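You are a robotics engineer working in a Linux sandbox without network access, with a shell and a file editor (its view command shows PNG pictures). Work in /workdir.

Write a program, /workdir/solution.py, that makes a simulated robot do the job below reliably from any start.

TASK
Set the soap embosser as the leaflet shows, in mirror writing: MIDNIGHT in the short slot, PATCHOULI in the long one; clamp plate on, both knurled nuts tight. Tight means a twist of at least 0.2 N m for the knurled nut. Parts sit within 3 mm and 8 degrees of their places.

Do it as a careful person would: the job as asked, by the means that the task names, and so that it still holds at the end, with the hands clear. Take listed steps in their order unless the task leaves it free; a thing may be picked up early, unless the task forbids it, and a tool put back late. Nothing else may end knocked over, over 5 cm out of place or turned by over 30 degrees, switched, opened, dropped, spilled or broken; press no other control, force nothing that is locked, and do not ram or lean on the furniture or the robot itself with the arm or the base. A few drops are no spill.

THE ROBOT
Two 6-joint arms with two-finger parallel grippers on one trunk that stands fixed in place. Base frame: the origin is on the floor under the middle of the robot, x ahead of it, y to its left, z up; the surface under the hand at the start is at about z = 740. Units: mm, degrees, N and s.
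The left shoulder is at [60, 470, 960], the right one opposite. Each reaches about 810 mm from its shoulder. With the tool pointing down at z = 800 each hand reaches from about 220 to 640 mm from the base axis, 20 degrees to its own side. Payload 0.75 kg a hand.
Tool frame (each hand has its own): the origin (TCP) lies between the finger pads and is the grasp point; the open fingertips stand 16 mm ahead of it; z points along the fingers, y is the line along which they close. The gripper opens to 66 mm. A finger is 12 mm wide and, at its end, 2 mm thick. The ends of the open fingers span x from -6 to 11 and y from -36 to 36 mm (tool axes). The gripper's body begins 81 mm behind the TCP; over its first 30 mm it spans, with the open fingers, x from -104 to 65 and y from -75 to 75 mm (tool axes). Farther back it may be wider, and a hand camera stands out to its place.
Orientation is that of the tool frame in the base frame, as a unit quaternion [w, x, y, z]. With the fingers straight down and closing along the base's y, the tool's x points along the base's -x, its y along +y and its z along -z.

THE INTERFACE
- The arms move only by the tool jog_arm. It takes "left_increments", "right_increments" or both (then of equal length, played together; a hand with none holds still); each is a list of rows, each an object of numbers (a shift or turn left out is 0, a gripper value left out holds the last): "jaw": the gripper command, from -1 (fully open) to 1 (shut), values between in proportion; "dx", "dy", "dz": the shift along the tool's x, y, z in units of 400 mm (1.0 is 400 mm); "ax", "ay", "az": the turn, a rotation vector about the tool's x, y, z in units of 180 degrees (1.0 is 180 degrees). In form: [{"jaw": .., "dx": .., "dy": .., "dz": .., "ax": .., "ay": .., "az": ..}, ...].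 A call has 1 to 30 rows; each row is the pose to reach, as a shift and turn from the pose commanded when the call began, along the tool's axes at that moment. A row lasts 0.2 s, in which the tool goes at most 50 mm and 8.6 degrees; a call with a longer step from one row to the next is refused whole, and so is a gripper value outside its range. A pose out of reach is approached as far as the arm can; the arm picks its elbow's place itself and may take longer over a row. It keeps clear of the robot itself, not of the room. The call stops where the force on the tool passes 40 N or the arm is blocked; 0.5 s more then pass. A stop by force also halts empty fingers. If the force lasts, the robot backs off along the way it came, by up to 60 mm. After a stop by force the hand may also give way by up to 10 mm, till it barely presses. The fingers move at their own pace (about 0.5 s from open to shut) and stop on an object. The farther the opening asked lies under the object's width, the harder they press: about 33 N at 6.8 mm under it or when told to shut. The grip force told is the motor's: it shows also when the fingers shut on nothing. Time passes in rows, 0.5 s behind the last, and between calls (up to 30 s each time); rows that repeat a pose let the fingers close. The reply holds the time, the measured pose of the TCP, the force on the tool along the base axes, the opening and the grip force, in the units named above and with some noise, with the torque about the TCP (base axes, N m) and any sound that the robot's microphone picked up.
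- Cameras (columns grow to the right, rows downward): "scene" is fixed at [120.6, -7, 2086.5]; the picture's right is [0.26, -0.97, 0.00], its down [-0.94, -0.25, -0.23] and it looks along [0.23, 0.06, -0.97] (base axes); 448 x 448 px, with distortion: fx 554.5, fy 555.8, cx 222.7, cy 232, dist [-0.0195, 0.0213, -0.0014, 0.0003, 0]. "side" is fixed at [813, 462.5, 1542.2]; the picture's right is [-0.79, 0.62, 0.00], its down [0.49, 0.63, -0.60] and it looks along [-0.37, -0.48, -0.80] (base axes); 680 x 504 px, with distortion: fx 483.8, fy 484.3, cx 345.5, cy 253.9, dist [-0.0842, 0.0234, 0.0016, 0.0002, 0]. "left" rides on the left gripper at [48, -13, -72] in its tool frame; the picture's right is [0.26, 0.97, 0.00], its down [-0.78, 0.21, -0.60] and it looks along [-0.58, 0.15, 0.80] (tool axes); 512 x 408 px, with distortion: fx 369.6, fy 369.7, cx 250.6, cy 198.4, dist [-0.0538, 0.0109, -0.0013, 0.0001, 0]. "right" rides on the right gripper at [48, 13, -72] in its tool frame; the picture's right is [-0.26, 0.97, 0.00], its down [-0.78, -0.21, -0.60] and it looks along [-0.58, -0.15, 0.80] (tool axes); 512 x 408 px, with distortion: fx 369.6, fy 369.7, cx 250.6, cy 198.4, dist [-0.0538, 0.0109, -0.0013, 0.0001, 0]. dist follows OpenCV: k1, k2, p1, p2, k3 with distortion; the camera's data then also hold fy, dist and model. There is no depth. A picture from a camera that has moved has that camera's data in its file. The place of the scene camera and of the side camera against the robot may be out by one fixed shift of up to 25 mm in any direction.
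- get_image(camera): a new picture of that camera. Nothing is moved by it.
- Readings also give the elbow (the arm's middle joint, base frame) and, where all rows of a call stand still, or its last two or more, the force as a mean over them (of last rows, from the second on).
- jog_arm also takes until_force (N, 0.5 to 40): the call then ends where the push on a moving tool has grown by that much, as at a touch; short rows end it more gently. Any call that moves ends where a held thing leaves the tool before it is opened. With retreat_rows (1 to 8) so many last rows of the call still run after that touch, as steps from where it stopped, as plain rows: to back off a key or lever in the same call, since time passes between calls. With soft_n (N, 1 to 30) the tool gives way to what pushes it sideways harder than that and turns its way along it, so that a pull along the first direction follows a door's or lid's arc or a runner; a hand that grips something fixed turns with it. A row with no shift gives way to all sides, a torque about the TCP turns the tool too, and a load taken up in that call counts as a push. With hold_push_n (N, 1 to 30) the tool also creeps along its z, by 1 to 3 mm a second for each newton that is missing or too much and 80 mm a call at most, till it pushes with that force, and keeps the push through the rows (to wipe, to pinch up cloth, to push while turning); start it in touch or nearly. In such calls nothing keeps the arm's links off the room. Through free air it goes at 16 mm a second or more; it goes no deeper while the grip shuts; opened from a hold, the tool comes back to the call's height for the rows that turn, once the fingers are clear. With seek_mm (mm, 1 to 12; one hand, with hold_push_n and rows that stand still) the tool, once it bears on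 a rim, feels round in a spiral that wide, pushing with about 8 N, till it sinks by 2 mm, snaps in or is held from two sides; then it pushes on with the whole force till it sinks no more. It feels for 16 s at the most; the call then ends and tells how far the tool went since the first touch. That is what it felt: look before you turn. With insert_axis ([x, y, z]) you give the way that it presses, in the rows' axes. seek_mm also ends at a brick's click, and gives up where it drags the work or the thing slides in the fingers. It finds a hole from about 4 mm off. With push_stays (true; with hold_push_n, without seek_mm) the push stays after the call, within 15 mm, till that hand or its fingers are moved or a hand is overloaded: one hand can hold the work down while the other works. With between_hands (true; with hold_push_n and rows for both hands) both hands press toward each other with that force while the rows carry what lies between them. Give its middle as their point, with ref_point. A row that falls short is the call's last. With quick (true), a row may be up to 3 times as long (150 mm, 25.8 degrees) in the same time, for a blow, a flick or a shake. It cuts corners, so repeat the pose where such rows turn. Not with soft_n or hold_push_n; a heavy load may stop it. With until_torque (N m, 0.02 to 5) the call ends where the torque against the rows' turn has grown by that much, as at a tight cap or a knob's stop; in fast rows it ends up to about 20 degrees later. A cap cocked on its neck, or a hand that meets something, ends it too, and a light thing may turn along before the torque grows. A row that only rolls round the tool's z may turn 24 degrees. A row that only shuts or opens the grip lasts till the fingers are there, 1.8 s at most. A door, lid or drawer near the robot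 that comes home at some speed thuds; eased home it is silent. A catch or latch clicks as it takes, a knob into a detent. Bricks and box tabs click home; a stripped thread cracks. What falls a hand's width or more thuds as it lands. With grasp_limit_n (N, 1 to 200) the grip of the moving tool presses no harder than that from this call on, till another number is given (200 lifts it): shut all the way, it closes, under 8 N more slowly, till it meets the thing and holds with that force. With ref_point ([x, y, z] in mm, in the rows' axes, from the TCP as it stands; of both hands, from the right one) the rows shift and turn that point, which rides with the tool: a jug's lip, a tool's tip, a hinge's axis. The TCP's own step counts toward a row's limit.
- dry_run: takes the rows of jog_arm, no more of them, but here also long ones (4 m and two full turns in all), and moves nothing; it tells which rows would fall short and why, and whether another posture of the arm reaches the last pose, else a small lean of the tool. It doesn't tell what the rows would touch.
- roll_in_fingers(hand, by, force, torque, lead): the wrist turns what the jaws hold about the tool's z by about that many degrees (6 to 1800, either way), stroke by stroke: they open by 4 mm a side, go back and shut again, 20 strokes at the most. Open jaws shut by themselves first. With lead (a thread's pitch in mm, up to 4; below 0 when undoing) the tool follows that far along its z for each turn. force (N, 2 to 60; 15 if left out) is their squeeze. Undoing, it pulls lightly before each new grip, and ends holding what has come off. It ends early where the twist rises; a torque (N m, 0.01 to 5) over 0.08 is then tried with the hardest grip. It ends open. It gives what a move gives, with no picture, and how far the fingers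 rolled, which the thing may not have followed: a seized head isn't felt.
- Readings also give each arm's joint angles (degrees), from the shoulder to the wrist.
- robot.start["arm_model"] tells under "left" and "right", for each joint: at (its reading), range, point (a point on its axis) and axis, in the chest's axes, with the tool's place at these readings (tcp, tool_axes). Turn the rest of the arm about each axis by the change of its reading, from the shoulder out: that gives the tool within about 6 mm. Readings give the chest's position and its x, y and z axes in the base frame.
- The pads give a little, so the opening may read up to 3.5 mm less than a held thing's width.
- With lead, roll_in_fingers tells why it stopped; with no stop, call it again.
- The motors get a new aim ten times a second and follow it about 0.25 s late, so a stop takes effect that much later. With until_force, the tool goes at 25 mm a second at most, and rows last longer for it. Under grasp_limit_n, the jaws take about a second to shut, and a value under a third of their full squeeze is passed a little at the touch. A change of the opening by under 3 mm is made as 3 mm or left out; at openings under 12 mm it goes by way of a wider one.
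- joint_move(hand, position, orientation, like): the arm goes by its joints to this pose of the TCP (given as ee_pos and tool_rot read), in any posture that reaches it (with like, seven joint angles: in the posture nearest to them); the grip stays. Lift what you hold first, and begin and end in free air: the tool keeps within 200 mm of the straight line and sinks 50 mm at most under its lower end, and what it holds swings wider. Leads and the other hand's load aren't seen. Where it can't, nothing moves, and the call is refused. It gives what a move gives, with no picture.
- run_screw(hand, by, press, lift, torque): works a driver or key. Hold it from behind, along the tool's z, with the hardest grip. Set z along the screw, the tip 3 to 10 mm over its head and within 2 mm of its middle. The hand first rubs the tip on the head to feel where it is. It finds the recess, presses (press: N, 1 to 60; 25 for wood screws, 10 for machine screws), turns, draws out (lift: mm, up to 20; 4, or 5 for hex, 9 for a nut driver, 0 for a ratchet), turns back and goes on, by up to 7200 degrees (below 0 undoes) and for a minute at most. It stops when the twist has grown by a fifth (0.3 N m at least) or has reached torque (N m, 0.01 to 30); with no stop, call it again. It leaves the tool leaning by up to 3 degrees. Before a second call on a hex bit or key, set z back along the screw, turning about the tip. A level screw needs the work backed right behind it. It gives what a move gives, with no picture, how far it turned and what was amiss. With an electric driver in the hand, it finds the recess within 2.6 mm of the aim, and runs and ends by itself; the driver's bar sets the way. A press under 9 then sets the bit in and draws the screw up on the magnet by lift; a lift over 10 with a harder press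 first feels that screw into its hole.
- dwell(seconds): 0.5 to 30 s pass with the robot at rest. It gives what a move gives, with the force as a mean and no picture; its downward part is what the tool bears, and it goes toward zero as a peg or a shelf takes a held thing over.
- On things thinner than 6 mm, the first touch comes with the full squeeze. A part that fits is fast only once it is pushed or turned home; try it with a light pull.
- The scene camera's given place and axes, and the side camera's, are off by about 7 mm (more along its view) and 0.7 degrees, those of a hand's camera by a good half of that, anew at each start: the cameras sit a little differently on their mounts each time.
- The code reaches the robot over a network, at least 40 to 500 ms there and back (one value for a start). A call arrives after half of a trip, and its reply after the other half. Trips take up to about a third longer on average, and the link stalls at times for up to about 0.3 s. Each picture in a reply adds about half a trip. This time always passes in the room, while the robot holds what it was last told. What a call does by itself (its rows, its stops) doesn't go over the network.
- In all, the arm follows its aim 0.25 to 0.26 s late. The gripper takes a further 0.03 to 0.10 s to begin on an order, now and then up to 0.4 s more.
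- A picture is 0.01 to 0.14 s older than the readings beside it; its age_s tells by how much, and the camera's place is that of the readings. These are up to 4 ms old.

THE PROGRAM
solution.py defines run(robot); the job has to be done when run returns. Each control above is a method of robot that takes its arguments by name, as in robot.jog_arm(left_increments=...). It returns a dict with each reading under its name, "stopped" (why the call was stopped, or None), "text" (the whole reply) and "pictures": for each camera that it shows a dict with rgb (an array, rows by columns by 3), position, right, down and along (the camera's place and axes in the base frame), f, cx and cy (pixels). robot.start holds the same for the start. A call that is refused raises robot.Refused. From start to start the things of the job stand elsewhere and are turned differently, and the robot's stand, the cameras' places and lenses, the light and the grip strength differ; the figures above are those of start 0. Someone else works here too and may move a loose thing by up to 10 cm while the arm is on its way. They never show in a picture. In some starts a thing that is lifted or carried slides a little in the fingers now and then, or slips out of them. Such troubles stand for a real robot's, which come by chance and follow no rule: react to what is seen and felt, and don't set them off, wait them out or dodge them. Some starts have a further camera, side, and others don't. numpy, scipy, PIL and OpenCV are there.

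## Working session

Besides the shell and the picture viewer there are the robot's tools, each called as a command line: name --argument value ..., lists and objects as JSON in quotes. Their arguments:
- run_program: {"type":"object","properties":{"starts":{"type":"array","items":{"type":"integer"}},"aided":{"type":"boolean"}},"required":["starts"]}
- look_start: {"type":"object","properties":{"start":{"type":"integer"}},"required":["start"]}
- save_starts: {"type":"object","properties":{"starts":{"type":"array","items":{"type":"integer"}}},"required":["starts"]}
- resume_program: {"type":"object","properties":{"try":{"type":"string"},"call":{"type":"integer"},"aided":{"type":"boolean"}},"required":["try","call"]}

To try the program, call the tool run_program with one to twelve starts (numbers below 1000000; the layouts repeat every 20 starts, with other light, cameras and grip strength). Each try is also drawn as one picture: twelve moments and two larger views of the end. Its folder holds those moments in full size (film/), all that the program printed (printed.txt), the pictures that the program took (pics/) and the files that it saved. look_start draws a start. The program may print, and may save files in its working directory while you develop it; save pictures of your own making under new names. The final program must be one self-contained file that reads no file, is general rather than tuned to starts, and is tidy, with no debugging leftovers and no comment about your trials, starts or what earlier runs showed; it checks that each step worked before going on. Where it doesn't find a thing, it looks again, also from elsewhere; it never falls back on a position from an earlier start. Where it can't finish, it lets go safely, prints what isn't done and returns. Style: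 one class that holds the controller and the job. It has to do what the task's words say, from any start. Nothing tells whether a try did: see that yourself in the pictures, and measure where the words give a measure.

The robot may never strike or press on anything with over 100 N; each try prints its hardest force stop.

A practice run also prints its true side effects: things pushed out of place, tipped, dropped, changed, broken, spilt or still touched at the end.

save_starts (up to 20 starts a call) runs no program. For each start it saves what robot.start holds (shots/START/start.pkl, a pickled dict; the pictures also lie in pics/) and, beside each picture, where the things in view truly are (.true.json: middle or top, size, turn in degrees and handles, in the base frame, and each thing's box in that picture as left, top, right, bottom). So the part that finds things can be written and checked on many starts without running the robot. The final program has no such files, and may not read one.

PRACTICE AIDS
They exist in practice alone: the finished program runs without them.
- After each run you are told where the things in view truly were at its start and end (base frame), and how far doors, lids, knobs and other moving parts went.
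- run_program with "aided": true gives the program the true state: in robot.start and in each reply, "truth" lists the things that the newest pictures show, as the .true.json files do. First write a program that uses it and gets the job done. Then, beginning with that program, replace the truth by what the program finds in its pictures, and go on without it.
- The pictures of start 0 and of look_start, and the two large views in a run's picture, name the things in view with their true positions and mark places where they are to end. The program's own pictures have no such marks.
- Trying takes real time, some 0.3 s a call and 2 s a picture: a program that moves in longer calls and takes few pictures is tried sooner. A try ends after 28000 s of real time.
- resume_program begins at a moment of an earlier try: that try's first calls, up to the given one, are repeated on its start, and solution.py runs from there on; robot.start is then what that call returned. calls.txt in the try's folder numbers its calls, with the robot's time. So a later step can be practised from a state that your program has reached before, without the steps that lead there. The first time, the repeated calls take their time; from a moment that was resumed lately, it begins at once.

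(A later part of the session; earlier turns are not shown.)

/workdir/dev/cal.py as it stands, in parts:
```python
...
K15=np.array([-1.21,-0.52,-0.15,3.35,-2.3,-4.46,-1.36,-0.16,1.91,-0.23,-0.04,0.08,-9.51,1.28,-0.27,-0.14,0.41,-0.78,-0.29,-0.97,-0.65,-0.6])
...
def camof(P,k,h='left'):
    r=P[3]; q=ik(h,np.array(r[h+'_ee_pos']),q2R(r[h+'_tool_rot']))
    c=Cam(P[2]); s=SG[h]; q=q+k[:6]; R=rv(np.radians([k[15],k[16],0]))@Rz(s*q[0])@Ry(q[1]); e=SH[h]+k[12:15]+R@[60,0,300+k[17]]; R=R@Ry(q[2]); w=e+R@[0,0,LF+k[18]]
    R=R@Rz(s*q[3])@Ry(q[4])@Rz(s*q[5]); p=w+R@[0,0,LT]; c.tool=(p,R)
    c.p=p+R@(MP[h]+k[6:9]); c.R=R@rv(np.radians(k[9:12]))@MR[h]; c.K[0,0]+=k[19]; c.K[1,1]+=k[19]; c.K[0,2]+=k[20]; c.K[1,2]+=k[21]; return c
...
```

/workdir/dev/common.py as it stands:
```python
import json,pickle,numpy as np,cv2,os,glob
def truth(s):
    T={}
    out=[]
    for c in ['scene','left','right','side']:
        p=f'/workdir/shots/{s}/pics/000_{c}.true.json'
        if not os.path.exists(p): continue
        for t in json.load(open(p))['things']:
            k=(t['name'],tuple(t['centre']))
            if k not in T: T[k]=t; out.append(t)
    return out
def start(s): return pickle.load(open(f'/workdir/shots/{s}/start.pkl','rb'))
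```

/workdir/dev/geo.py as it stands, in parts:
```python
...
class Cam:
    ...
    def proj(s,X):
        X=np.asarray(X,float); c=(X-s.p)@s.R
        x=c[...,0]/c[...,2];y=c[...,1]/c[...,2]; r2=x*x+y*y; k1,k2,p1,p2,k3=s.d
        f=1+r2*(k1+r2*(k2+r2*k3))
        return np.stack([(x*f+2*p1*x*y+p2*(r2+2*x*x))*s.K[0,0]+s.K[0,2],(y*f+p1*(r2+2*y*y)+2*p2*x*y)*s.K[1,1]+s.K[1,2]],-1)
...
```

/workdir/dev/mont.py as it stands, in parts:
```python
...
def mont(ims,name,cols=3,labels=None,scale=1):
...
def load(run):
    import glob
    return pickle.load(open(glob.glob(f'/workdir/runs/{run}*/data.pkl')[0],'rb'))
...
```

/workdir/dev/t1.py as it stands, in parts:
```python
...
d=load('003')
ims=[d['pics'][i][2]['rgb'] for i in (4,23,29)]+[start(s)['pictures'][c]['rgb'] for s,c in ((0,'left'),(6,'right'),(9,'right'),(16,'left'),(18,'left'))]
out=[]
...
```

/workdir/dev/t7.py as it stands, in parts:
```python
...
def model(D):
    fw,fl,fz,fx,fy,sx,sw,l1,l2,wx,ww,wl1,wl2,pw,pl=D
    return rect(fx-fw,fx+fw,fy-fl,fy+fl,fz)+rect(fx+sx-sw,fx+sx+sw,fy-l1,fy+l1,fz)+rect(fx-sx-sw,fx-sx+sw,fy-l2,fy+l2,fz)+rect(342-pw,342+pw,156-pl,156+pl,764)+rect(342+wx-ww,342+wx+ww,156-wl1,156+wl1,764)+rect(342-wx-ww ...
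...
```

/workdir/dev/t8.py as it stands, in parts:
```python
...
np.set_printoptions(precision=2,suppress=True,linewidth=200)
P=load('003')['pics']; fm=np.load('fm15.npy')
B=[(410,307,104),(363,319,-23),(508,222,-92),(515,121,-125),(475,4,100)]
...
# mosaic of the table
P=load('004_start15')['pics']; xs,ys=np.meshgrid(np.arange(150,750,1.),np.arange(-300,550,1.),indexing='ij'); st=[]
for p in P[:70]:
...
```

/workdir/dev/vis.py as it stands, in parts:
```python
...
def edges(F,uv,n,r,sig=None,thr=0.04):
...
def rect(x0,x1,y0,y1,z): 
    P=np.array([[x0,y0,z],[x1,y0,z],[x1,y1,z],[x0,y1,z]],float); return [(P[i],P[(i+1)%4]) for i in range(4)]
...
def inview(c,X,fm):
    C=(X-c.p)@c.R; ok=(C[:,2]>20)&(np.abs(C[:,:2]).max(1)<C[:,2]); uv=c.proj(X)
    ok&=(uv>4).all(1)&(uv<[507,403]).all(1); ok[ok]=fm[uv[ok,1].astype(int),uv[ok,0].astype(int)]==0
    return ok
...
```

View /workdir/v/a.png

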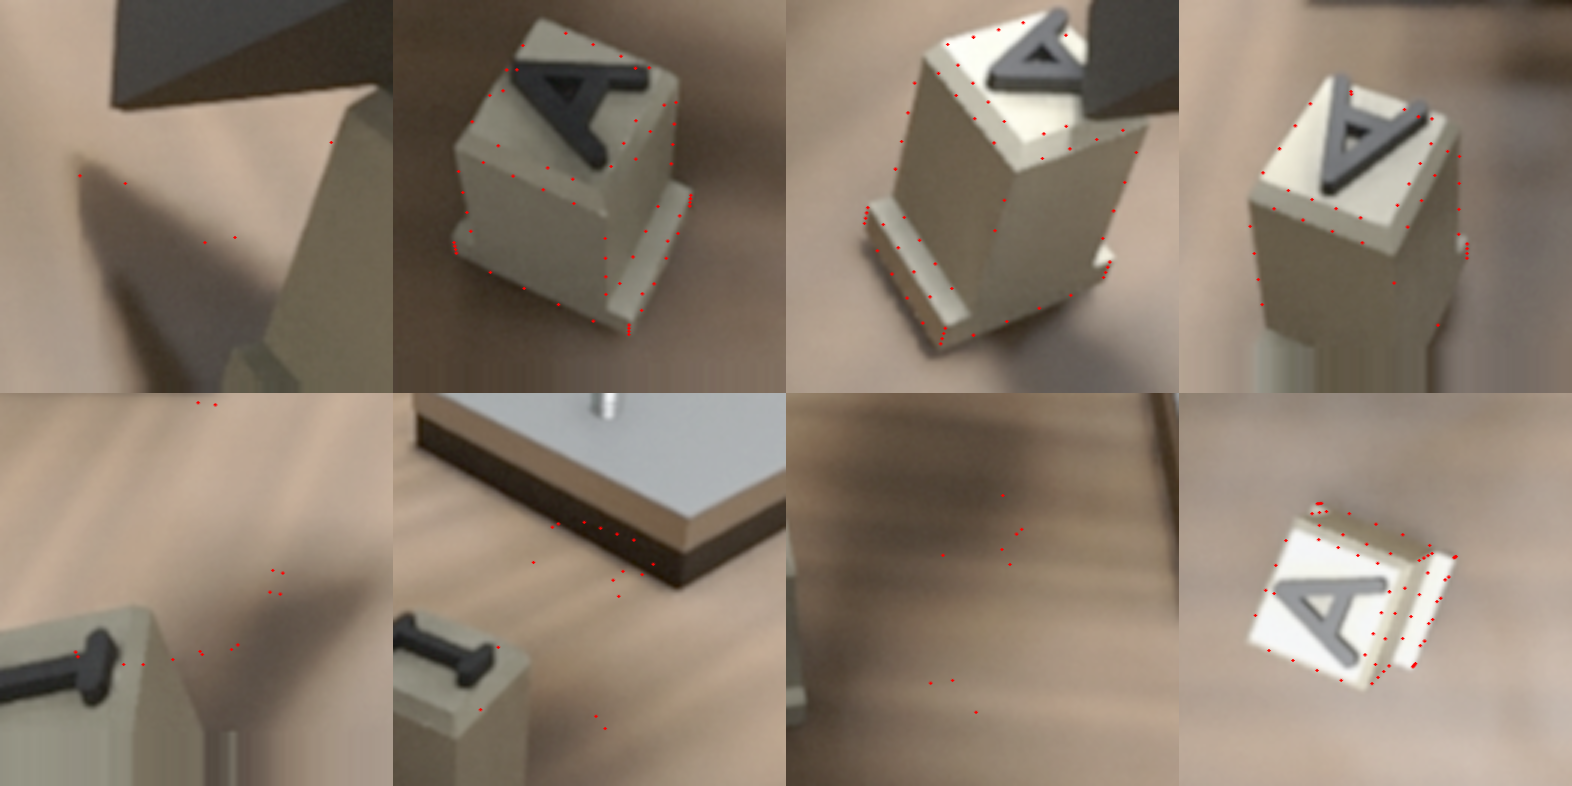

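View /workdir/v/b.png

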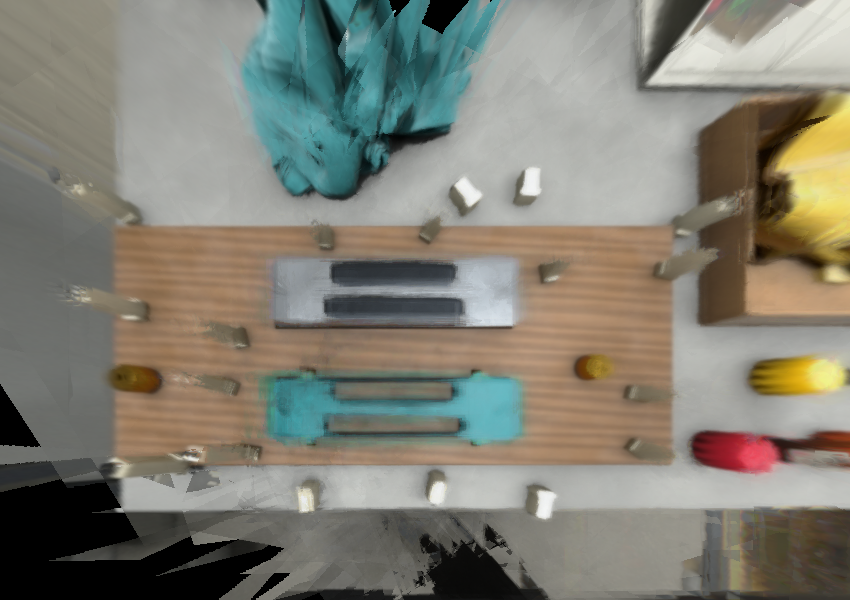

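```bash
cd /workdir/dev; cat > t9.py <<'E'
from cal import *
from scipy.optimize import least_squares
np.set_printoptions(precision=2,suppress=True,linewidth=200)
fm=np.load('fm15.npy')
V=[(camof(p,K15),p[2]['rgb'].astype(np.float32)) for p in load('004_start15')['pics'][:70]+load('003')['pics'][4:27]]
def fit(name,model,x,rs=(4,3,2,1.5),far=450):
    x=np.array(x,float)
    for r in rs:
        obs=[]
        for c,F in V:
            X,T,vis=model(x,c.p); ok=inview(c,X,fm)&vis&(np.linalg.norm(X-c.p,axis=1)<far)
            if ok.sum()<3: continue
            uv,n,g=lin(c,X[ok],T[ok]); off,gd=edges(F,uv,n,r); obs.append((c,np.where(ok)[0][gd],(uv+n*off[:,None])[gd],n[gd]))
        f=lambda y:np.concatenate([((c.proj(model(y,c.p)[0][j])-u)*n).sum(1) for c,j,u,n in obs if len(j)]+[(y-x)*.1])
        s=least_squares(f,x,loss='cauchy',f_scale=.5,max_nfev=8); x=s.x
    print(name,x,len(s.fun),np.median(np.abs(s.fun)).round(2))
def seg(E,n=8): return np.vstack([a+(b-a)*np.linspace(.1,.9,n)[:,None] for a,b in E]),np.repeat([(b-a)/np.linalg.norm(b-a) for a,b in E],n,0)
def board(x,eye):
    X,T=seg(rect(*x[:4],x[4]),25); return X,T,np.ones(len(X),bool)
fit('board',board,[284,524,-124,436,748])
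A=np.linspace(0,2*np.pi,24,endpoint=False); U=np.stack([np.cos(A),np.sin(A),0*A],1); TU=np.stack([-np.sin(A),np.cos(A),0*A],1)
def hole(x,eye): return np.vstack([U*x[2]+[342,x[0],764],U*x[2]+[342,x[1],764]]),np.vstack([TU,TU]),np.ones(48,bool)
fit('hole',hole,[56,256,4],far=260)
def cyl(cx,cy,r,z0,z1,eye):
    d=np.array([eye[0]-cx,eye[1]-cy,0]); d/=np.linalg.norm(d); s=np.array([-d[1],d[0],0]); z=np.linspace(z0+2,z1-2,4)
    X=np.vstack([U*r+[cx,cy,z1],U*r+[cx,cy,z0]]+[s*r*k+np.stack([cx+0*z,cy+0*z,z],1) for k in(1,-1)])
    return X,np.vstack([TU,TU,np.tile([0,0,1.],(8,1))]),np.r_[np.ones(24,bool),U@d>.3,np.ones(8,bool)]
for y in (56,256): fit('stud',lambda x,eye:cyl(x[0],x[1],x[2],762,x[3],eye),[452,y,3,777],far=230)
fit('nut',lambda x,eye:cyl(x[0],x[1],x[2],748,x[3],eye),[382,-40,13,758],rs=(8,6,4,3,2,1.5),far=330)
def batten(x,eye):
    X,T=seg([e for y in(x[2],x[3]) for e in rect(x[0],x[1],y-x[4],y+x[4],760)],20); return X,T,np.abs(X[:,0]-342)>33
fit('batten',batten,[304,380,76,236,5],far=280)
# platform front edge from two side cameras
for s,pp in ((0,[(975,346),(1496,826)]),(9,[((1360+5-1360)*2.2,(1370-1008)*2.2),((1690-1360)*2.2,(1130-1008)*2.2)]),(8,[((1180-680)*2.2,(1130-1008)*2.2),((1187-680)*2.2,(1400-1008)*2.2)])):
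    c=Cam(start(s)['pictures']['side']); print(s,[c.onz(np.array(p)/2.2,z)[:2].round().tolist() for z in(790,830) for p in pp])
E
python3 t9.py
```

```text
board [ 283.87  524.26 -124.61  436.35  746.99] 2020 0.28
hole [ 55.03 257.     3.72] 1194 0.36
stud [451.87  54.94   2.91 775.21] 540 0.37
stud [451.97 257.08   2.25 776.55] 470 0.68
nut [380.9  -36.24  12.27 759.86] 689 0.39
batten [304.22 379.62  76.41 243.91   1.09] 2463 0.33
0 [[111.0, -69.0], [174.0, 566.0], [149.0, -40.0], [208.0, 560.0]]
9 [[56.0, -446.0], [182.0, 569.0], [96.0, -462.0], [215.0, 505.0]]
8 [[175.0, -551.0], [181.0, 260.0], [184.0, -465.0], [190.0, 292.0]]
```

```bash
cd /workdir/dev; cat > t10.py <<'E'
from cal import *
P=load('003')['pics']; out=[]
for i in (38,33,34,35,36,37):
    c=camof(P[i],K15); p,R=c.tool; op=P[i][3]['left_opening']
    im=(255*(P[i][2]['rgb'][...,::-1]/255.)**.5).astype(np.uint8).copy()
    for s in(1,-1):
        for z,xs in((16,(-6,0,6)),(0,(-10,0,10)),(-20,(-16,0,16)),(-40,(-22,0,22))):
            for x in xs:
                u=c.proj(p+R@[x,s*op/2,z]); cv2.circle(im,(int(u[0]),int(u[1])),2,(0,255,255) if z else (0,0,255),-1)
    out.append(im[::-1,::-1])
mont(out,'../v/a.png',3,[P[i][3]['left_opening'] for i in (38,33,34,35,36,37)],1.2)
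E
python3 t10.py
```

```text
(no output)
```

View /workdir/v/a.png

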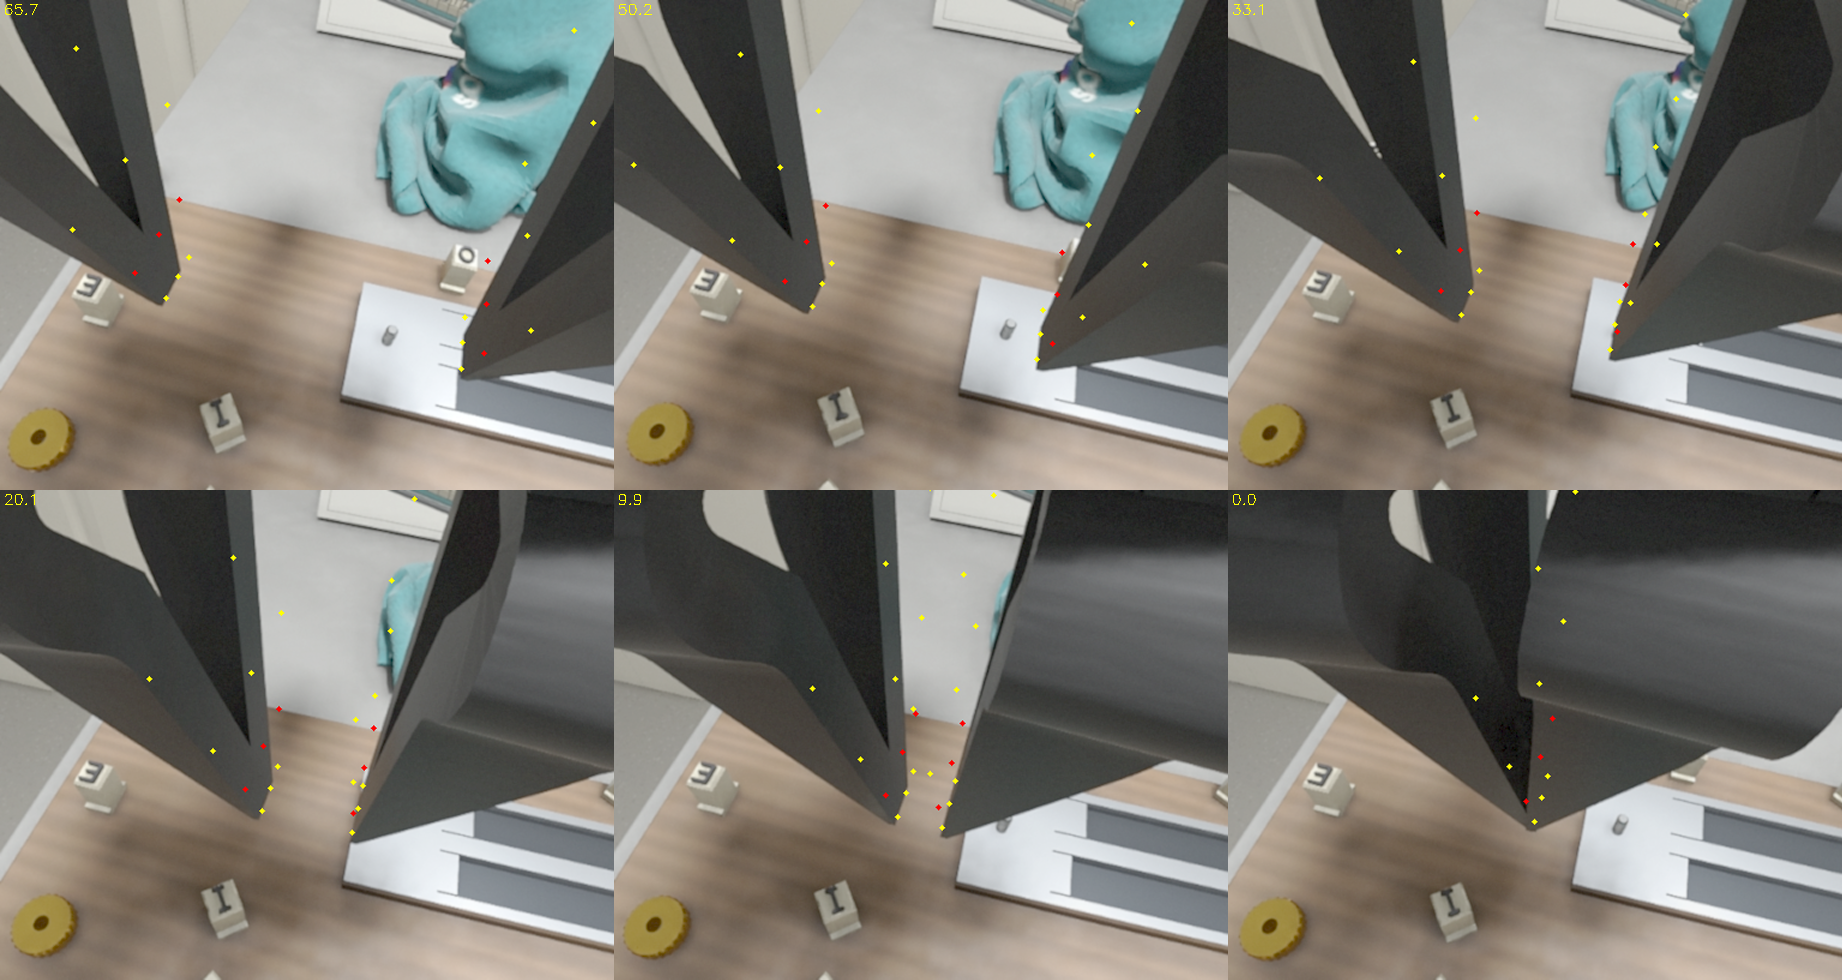

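```bash
cd /workdir; ls; ls dev runs; wc -l dev/*.py; cat dev/geo.py dev/rb.py
```

```text
dev
pics
runs
shots
solution.py
start0
v
dev:
__pycache__
cal.py
cal004_start15.pkl
cal004_start22.pkl
cams15.pkl
common.py
fm15.npy
geo.py
mont.py
rb.py
t1.py
t10.py
t2.py
t3.py
t4.py
t5.py
t6.py
t7.py
t8.py
t9.py
vis.py

runs:
002_start0
003_start15
004_start15
004_start22
   24 dev/cal.py
   12 dev/common.py
   47 dev/geo.py
   16 dev/mont.py
   46 dev/rb.py
   10 dev/t1.py
   11 dev/t10.py
   11 dev/t2.py
   52 dev/t3.py
   14 dev/t4.py
   58 dev/t5.py
   45 dev/t6.py
   35 dev/t7.py
   37 dev/t8.py
   35 dev/t9.py
   34 dev/vis.py
  487 total
import numpy as np, cv2
from scipy.spatial.transform import Rotation as Rot
def q2R(q): return Rot.from_quat([q[1],q[2],q[3],q[0]]).as_matrix()
def R2q(R):
    x,y,z,w=Rot.from_matrix(R).as_quat(); return [float(w),float(x),float(y),float(z)]
def rv(v): return Rot.from_rotvec(v).as_matrix()
def lg(R): return Rot.from_matrix(R).as_rotvec()
def Rz(d): return rv([0,0,np.radians(d)])
def Ry(d): return rv([0,np.radians(d),0])
def Rx(d): return rv([np.radians(d),0,0])
DOWN=np.diag([-1.,1,-1])
def ortho(M):
    u,s,v=np.linalg.svd(M); return u@v
class Cam:
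    def __init__(s,p):
        s.p=np.array(p['position'],float); s.R=ortho(np.array([p['right'],p['down'],p['along']],float).T)
        s.K=np.array([[p['f'],0,p['cx']],[0,p.get('fy',p['f']),p['cy']],[0,0,1.]]); s.d=np.array(p.get('dist',[0]*5),float)
    def proj(s,X):
        X=np.asarray(X,float); c=(X-s.p)@s.R
        x=c[...,0]/c[...,2];y=c[...,1]/c[...,2]; r2=x*x+y*y; k1,k2,p1,p2,k3=s.d
        f=1+r2*(k1+r2*(k2+r2*k3))
        return np.stack([(x*f+2*p1*x*y+p2*(r2+2*x*x))*s.K[0,0]+s.K[0,2],(y*f+p1*(r2+2*y*y)+2*p2*x*y)*s.K[1,1]+s.K[1,2]],-1)
    def ray(s,uv):
        uv=np.asarray(uv,float); n=cv2.undistortPoints(uv.reshape(-1,1,2),s.K,s.d).reshape(uv.shape)
        return np.concatenate([n,np.ones(n.shape[:-1]+(1,))],-1)@s.R.T
    def onz(s,uv,z):
        r=s.ray(uv); return s.p+r*((z-s.p[2])/r[...,2:3])
SH={'left':np.array([60,470,960.]),'right':np.array([60,-470,960.])}
SG={'left':-1,'right':1}
LU=np.hypot(300,60); AU=np.degrees(np.arctan2(60,300)); LF=300.; LT=199.8
LO=np.array([-175,-104,2,-175,-105,-175.]); HI=np.array([175,70,178,175,126,175.])
def fk(h,q):
    s=SG[h]; R=Rz(s*q[0])@Ry(q[1]); e=SH[h]+R@[60,0,300]; R=R@Ry(q[2]); w=e+R@[0,0,LF]
    R=R@Rz(s*q[3])@Ry(q[4])@Rz(s*q[5]); return w+R@[0,0,LT],R
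def ik(h,p,R):
    s=SG[h]; w=np.asarray(p,float)-R[:,2]*LT-SH[h]; r=np.hypot(w[0],w[1]); d=np.linalg.norm(w)
    c=(d*d-LU*LU-LF*LF)/(2*LU*LF)
    if abs(c)>1: return None
    b=np.arccos(c); az=np.degrees(np.arctan2(w[1],w[0]))
    q1=np.degrees(np.arctan2(r,w[2])-np.arctan2(LF*np.sin(b),LU+LF*c))-AU; q2=np.degrees(b)+AU
    M=(Rz(az)@Ry(q1+q2)).T@R
    q4=np.degrees(np.arccos(np.clip(M[2,2],-1,1))); q3=np.degrees(np.arctan2(M[1,2],M[0,2])); q5=np.degrees(np.arctan2(M[2,1],-M[2,0]))
    return np.array([s*az,q1,q2,s*q3,q4,s*q5])
def q6(a): return np.array(a,float)[[0,1,3,4,5,6]]
def toolR(yaw,tilt):
    "tilt>0: tip points towards tool -x (away from the camera side)"
    return Rz(yaw)@Ry(-tilt)@DOWN
import numpy as np, pickle, time
from geo import *
np.set_printoptions(precision=1,suppress=True,linewidth=200)
CAMP={'left':np.array([48.4,-12.9,-72]),'right':np.array([48.4,12.9,-72])}
CAMZ={'left':np.array([-.577,.153,.802]),'right':np.array([-.577,-.153,.802])}
def lookpose(h,X,R,D): return np.array(X,float)-R@(CAMP[h]+D*CAMZ[h])
class RB:
    def __init__(s,robot):
        s.r=robot; s.last=robot.start; s.log=[]; s.pics=[]
        s.cmd={h:s.pose(h) for h in('left','right')}
    def pose(s,h): return np.array(s.last[h+'_ee_pos'],float),q2R(s.last[h+'_tool_rot'])
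    def q(s,h): return q6(s.last[h+'_joint angles'])
    def rec(s,tag,r):
        s.last={**s.last,**r}; s.log.append((tag,{k:v for k,v in r.items() if k!='pictures'},{h:(c[0].copy(),c[1].copy()) for h,c in s.cmd.items()}))
    def path(s,h,poses,jaw=None,tag='go',**kw):
        for k in range(0,len(poses),30):
            p0,R0=s.cmd[h]; rows=[]
            for p,R in poses[k:k+30]:
                a=R0.T@(p-p0)/400; b=lg(R0.T@R)/np.pi
                row=dict(dx=a[0],dy=a[1],dz=a[2],ax=b[0],ay=b[1],az=b[2])
                if jaw is not None: row['jaw']=jaw
                rows.append({k:float(v) for k,v in row.items()})
            r=s.r.jog_arm(**{h+'_increments':rows},**kw)
            s.cmd[h]=(p,R); s.rec(tag,r)
            if r['stopped'] or 'short' in r['text']:
                print('   !',r['stopped'],[l for l in r['text'].split('\n') if 'short' in l]); s.cmd[h]=s.pose(h); break
        return r
    def go(s,h,p,R,step=40,ang=8,n=None,hold=0,**kw):
        p=np.array(p,float)
        if ik(h,p,R) is None: print('unreachable',p); return None
        p0,R0=s.cmd[h]; w=lg(R0.T@R)
        n=n or max(1,int(np.ceil(max(np.linalg.norm(p-p0)/step,np.degrees(np.linalg.norm(w))/ang))))
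        return s.path(h,[(p0+(p-p0)*i/n,R0@rv(w*i/n)) for i in list(range(1,n+1))+[n]*hold],**kw)
    def goj(s,h,p,R,hold=0,**kw):
        q1=ik(h,p,R); q0=ik(h,*s.cmd[h])
        if q1 is None or (q1<LO+2).any() or (q1>HI-2).any(): print('unreachable',p,q1); return None
        for n in range(1,200):
            P=[fk(h,q0+(q1-q0)*i/n) for i in range(n+1)]
            if all(np.linalg.norm(a[0]-b[0])<45 and np.linalg.norm(lg(a[1].T@b[1]))<np.radians(8.3) for a,b in zip(P,P[1:])): break
        return s.path(h,P[1:]+P[-1:]*hold,**kw)
    def show(s,h,tag=''):
        p,R=s.pose(h); c=s.cmd[h]; qc=ik(h,*c)
        print(tag,h,'t',s.last['t'],'pos',p,'err',p-c[0],'qerr',s.q(h)-qc if qc is not None else None,'F',s.last[h+'_contact_force'],'op',s.last[h+'_opening'],s.last[h+'_grasp_force'],s.last['stopped'])
    def snap(s,c,tag=''):
        r=s.r.get_image(camera=c); p=r['pictures'][c]; s.pics.append((tag,c,p,{k:v for k,v in {**s.last,**r}.items() if k!='pictures'})); s.lastpic=r; return p
    def save(s): pickle.dump(dict(log=s.log,pics=s.pics),open('data.pkl','wb'))
```

```bash
cd /workdir; cat dev/vis.py dev/cal.py dev/mont.py dev/common.py; cat dev/t5.py
```

```text
from geo import *
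def samp(F,pts):
    sh=pts.shape[:-1]; m=pts.reshape(sh[0],-1,2).astype(np.float32)
    return cv2.remap(F,m,None,cv2.INTER_LINEAR,borderMode=cv2.BORDER_REPLICATE).reshape(sh+F.shape[2:])
def chroma(rgb,s=1.0):
    L=np.log(cv2.GaussianBlur(rgb.astype(np.float32),(0,0),s)+8); return L[...,0]-L[...,1],L[...,1]-L[...,2]
def edges(F,uv,n,r,sig=None,thr=0.04):
    t=np.arange(-r-1.5,r+1.51,0.5); tan=n[:,::-1]*[1,-1]
    pts=uv[:,None,None]+t[None,:,None,None]*n[:,None,None]+np.array([-1.5,0,1.5])[None,None,:,None]*tan[:,None,None]
    P=samp(F,pts).mean(2); D=P[:,4:]-P[:,:-4]; g=np.linalg.norm(D,axis=-1); t=t[2:-2]
    c=g/(np.linalg.norm(P[:,4:]+P[:,:-4],axis=-1)/2+25)
    pk=(g[:,1:-1]>=g[:,:-2])&(g[:,1:-1]>g[:,2:])
    sc=pk*np.minimum(c[:,1:-1],0.4)*np.exp(-0.5*(t[1:-1]/(sig or r*0.7))**2)
    k=sc.argmax(1)+1; i=np.arange(len(k)); a,b,e=g[i,k-1],g[i,k],g[i,k+1]
    off=t[k]+0.25*(a-e)/np.minimum(a-2*b+e,-1e-6)
    return off,(sc.max(1)>0)&(c[i,k]>thr)
def rect(x0,x1,y0,y1,z): 
    P=np.array([[x0,y0,z],[x1,y0,z],[x1,y1,z],[x0,y1,z]],float); return [(P[i],P[(i+1)%4]) for i in range(4)]
def fingermask(rgb): 
    return cv2.GaussianBlur(rgb.max(2),(0,0),2)
def sample_edges(E,step=5.0):
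    X=[];T=[]
    for a,b in E:
        L=np.linalg.norm(b-a); n=max(2,int(round((L-2)/step))); s=1.5/L+(1-3/L)*(np.arange(n)+.5)/n
        X.append(a+(b-a)*s[:,None]); T.append(np.tile((b-a)/L,(n,1)))
    return np.vstack(X),np.vstack(T)
def inview(c,X,fm):
    C=(X-c.p)@c.R; ok=(C[:,2]>20)&(np.abs(C[:,:2]).max(1)<C[:,2]); uv=c.proj(X)
    ok&=(uv>4).all(1)&(uv<[507,403]).all(1); ok[ok]=fm[uv[ok,1].astype(int),uv[ok,0].astype(int)]==0
    return ok
def lin(c,X,T):
    uv=c.proj(X); J=np.stack([c.proj(X+e*0.1)-uv for e in np.eye(3)],-1)/0.1
    t=np.einsum('nij,nj->ni',J,T); n=t[:,::-1]*[1,-1]/np.linalg.norm(t,axis=1)[:,None]
    return uv,n,np.einsum('ni,nij->nj',n,J)
from common import *; from mont import *; from vis import *
MP={'left':np.array([48.4,-12.9,-72]),'right':np.array([48.4,12.9,-72])}
MR={'left':ortho(np.array([[.256,.9666,-.001],[-.7752,.2055,-.5973],[-.5772,.1533,.8021]]).T),'right':ortho(np.array([[-.256,.9666,-.001],[-.7752,-.2055,-.5973],[-.5772,-.1533,.8021]]).T)}
K15=np.array([-1.21,-0.52,-0.15,3.35,-2.3,-4.46,-1.36,-0.16,1.91,-0.23,-0.04,0.08,-9.51,1.28,-0.27,-0.14,0.41,-0.78,-0.29,-0.97,-0.65,-0.6])
K22=np.array([0.38,0.22,0.11,-1.1,0.39,2.6,1.67,0.34,2.32,0.01,-0.16,-0.05,1.51,-0.74,0.16,0.13,-0.36,0.25,0.19,-0.29,-0.9,-1.2])
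def camof(P,k,h='left'):
    r=P[3]; q=ik(h,np.array(r[h+'_ee_pos']),q2R(r[h+'_tool_rot']))
    c=Cam(P[2]); s=SG[h]; q=q+k[:6]; R=rv(np.radians([k[15],k[16],0]))@Rz(s*q[0])@Ry(q[1]); e=SH[h]+k[12:15]+R@[60,0,300+k[17]]; R=R@Ry(q[2]); w=e+R@[0,0,LF+k[18]]
    R=R@Rz(s*q[3])@Ry(q[4])@Rz(s*q[5]); p=w+R@[0,0,LT]; c.tool=(p,R)
    c.p=p+R@(MP[h]+k[6:9]); c.R=R@rv(np.radians(k[9:12]))@MR[h]; c.K[0,0]+=k[19]; c.K[1,1]+=k[19]; c.K[0,2]+=k[20]; c.K[1,2]+=k[21]; return c
def ringpts(a,b,z): return np.array([[-a,-b,z],[a,-b,z],[a,b,z],[-a,b,z]],float)
def solid(V):
    from scipy.spatial import ConvexHull
    return np.unique(ConvexHull(V).equations.round(6),axis=0)
def hidden(X,eye,solids,eps=.25):
    D=eye-X; L=np.linalg.norm(D,axis=-1,keepdims=True); D=D/L; out=np.zeros(X.shape[:-1],bool)
    for S in solids:
        num=-(X@S[:,:3].T+S[:,3]+.05); den=D@S[:,:3].T; t=num/np.where(np.abs(den)<1e-9,1e-9,den)
        out|=np.where(den>=0,t,1e9).min(-1)-np.maximum(np.where(den<0,t,-1e9).max(-1),0)>eps
    return out
def blockmodel(a=7,b=7,f=9.5,hf=4,cb=1,ht=27,ct=1.5,cbx=1):
    R0,R1,R2=ringpts(a-cbx,f-cb,0),ringpts(a,f,cb),ringpts(a,f,hf); B0,B1,B2=ringpts(a,b,hf),ringpts(a,b,ht-ct),ringpts(a-ct,b-ct,ht)
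    E=[(R[i],R[(i+1)%4]) for R in(R0,R1,B1,B2) for i in range(4)]+[(R[i],R[i+1]) for R in(R2,B0) for i in(0,2)]+[(A[i],B[i]) for A,B in((R1,R2),(B0,B1)) for i in range(4)]
    return E,[solid(np.vstack([R0,R1,R2])),solid(np.vstack([B0,B1,B2]))]
import pickle,cv2,numpy as np,sys
def mont(ims,name,cols=3,labels=None,scale=1):
    H=max(i.shape[0] for i in ims); W=max(i.shape[1] for i in ims); out=[]
    for k,im in enumerate(ims):
        o=np.zeros((H,W,3),np.uint8); o[:im.shape[0],:im.shape[1]]=im if im.ndim==3 else im[...,None]
        if scale!=1: o=cv2.resize(o,None,fx=scale,fy=scale,interpolation=cv2.INTER_CUBIC if scale>1 else cv2.INTER_AREA)
        if labels is not None: cv2.putText(o,str(labels[k]),(3,14),0,0.5,(0,255,255),1)
        out.append(o)
    while len(out)%cols: out.append(out[0]*0)
    cv2.imwrite(name,np.vstack([np.hstack(out[i:i+cols]) for i in range(0,len(out),cols)]))
def load(run):
    import glob
    return pickle.load(open(glob.glob(f'/workdir/runs/{run}*/data.pkl')[0],'rb'))
if __name__=='__main__':
    d=load(sys.argv[1]); idx=eval(sys.argv[2]); cols=int(sys.argv[3]); sc=float(sys.argv[4]) if len(sys.argv)>4 else 1
    mont([np.ascontiguousarray(d['pics'][i][2]['rgb'][::-1,::-1,::-1]) for i in idx],'/workdir/v/a.png',cols,[f"{i} {d['pics'][i][0]}" for i in idx],sc)
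import json,pickle,numpy as np,cv2,os,glob
def truth(s):
    T={}
    out=[]
    for c in ['scene','left','right','side']:
        p=f'/workdir/shots/{s}/pics/000_{c}.true.json'
        if not os.path.exists(p): continue
        for t in json.load(open(p))['things']:
            k=(t['name'],tuple(t['centre']))
            if k not in T: T[k]=t; out.append(t)
    return out
def start(s): return pickle.load(open(f'/workdir/shots/{s}/start.pkl','rb'))
from common import *; from mont import *; from vis import *
from scipy.optimize import least_squares
np.set_printoptions(precision=2,suppress=True,linewidth=200)
fx,fy,fz=451.5,156,762
FR=rect(fx-32.3,fx+32.3,fy-118.3,fy+118.3,fz)+rect(fx+16-10.8,fx+16+10.8,fy-57.1,fy+57.1,fz)+rect(fx-16-10.8,fx-16+10.8,fy-64.1,fy+64.1,fz)
PL=rect(312,372,40,272,764)+rect(358-7.6,358+7.6,156-56.9,156+56.9,764)+rect(326-7.6,326+7.6,156-63.9,156+63.9,764)
X,T=sample_edges(FR+PL)
def fitcam(c,F,fm,rs,prior):
    p0,R0=c.p.copy(),c.R.copy()
    for r in rs:
        ok=inview(c,X,fm); uv,n,g=lin(c,X[ok],T[ok]); off,gd=edges(F,uv,n,r)
        J=-np.hstack([g,np.cross(X[ok]-c.p,g)*np.pi/180])[gd]; off=off[gd]; x0=np.r_[c.p-p0,np.degrees(lg(c.R@R0.T))]; d=np.zeros(6)
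        for s in (r/2,r/3,r/4,r/5,r/6):
            s=max(s,.35); w=1/(1+((off-J@d)/s)**2)**2/s**2/4; H=J.T@(J*w[:,None]); d=np.linalg.solve(H+prior,J.T@(w*off)-prior@x0)
        c.p=c.p+d[:3]; c.R=rv(np.radians(d[3:]))@c.R
    e=off-J@d
    return H,(np.abs(e)<.7).sum()/ok.sum(),ok.sum()
def shift(c,rgb,fm):
    a,b=chroma(rgb); teal=((a<-.12)*2.-1)*(fm==0); wood=((a>.17)*2.-1)*(fm==0)
    def poly(E):
        m=np.zeros((408,512),np.float32); U=np.vstack([c.proj(np.linspace(p,q,10)) for p,q in E]); cv2.fillPoly(m,[U.astype(np.int32)],1); return m
    pl=poly(PL[:4])-poly(PL[4:8])-poly(PL[8:]); fr=poly(FR[:4]); k=np.ones((15,15))
    t1=2*pl-cv2.dilate(pl,k); t2=cv2.dilate(fr,k)-2*fr
    pad=lambda m:np.pad(m,70).astype(np.float32)
    S=cv2.matchTemplate(pad(teal),t1,cv2.TM_CCORR)+cv2.matchTemplate(pad(wood),t2,cv2.TM_CCORR)
    v,u=np.array(np.unravel_index(S.argmax(),S.shape))-70
    c.R=c.R@rv([v/370,-u/370,0])
for run in ('004_start15','004_start22'):
    d=load(run); P=d['pics']; h='left'
    mx=np.percentile([p[2]['rgb'].max(2) for p in P[:70]],85,axis=0); fm=cv2.dilate((mx<50).astype(np.uint8),np.ones((7,7)))
    Q=[ik(h,np.array(p[3]['left_ee_pos']),q2R(p[3]['left_tool_rot'])) for p in P]
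    MP=np.array([48.4,-12.9,-72]); MR=ortho(np.array([[.256,.9666,-.001],[-.7752,.2055,-.5973],[-.5772,.1533,.8021]]).T)
    def camk(i,k):
        c=Cam(P[i][2]); p,R=fk(h,Q[i]+k[:6]); c.p=p+R@(MP+k[6:9]); c.R=R@rv(np.radians(k[9:12]))@MR; return c
    k=np.zeros(12); prior=np.diag(1/np.array([8,8,8,2,2,2.])**2)
    for it in range(3):
        res={}
        for i in range(len(P) if it else 25):
            F=P[i][2]['rgb'].astype(np.float32); best=None
            for mode in (0,1):
                c=camk(i,k)
                if mode: shift(c,P[i][2]['rgb'],fm)
                try: H,sc,n=fitcam(c,F,fm,(14,12,10,8,5,3,2,2),prior)
                except Exception as e: continue
                if best is None or sc>best[2]: best=(c,H,sc,n)
                if sc>.8: break
            if best and best[2]>.7: res[i]=best
        def f(k):
            o=[k/np.array([2]*6+[4]*3+[.4]*3)]
            for i,(c,H,sc,n) in res.items():
                m=camk(i,k); C=np.linalg.inv(H+1e-6*np.eye(6))+np.diag([2,2,2,.4,.4,.4])**2
                o.append(np.linalg.solve(np.linalg.cholesky(C),np.r_[c.p-m.p,np.degrees(lg(c.R@m.R.T))]))
            return np.concatenate(o)
        k=least_squares(f,k).x; print(run,len(res),k,np.median([r[2] for r in res.values()]))
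    pickle.dump(dict(k=k,Q=Q,res={i:(c.p,c.R,H,sc,n) for i,(c,H,sc,n) in res.items()}),open(f'cal{run}.pkl','wb'))
    for i in range(70,82):
        if i in res:
            c=res[i][0]; m=camk(i,k); print(P[i][0],c.p-m.p,np.degrees(lg(c.R@m.R.T)),res[i][2:],np.sqrt(np.diag(np.linalg.inv(res[i][1]))))
```

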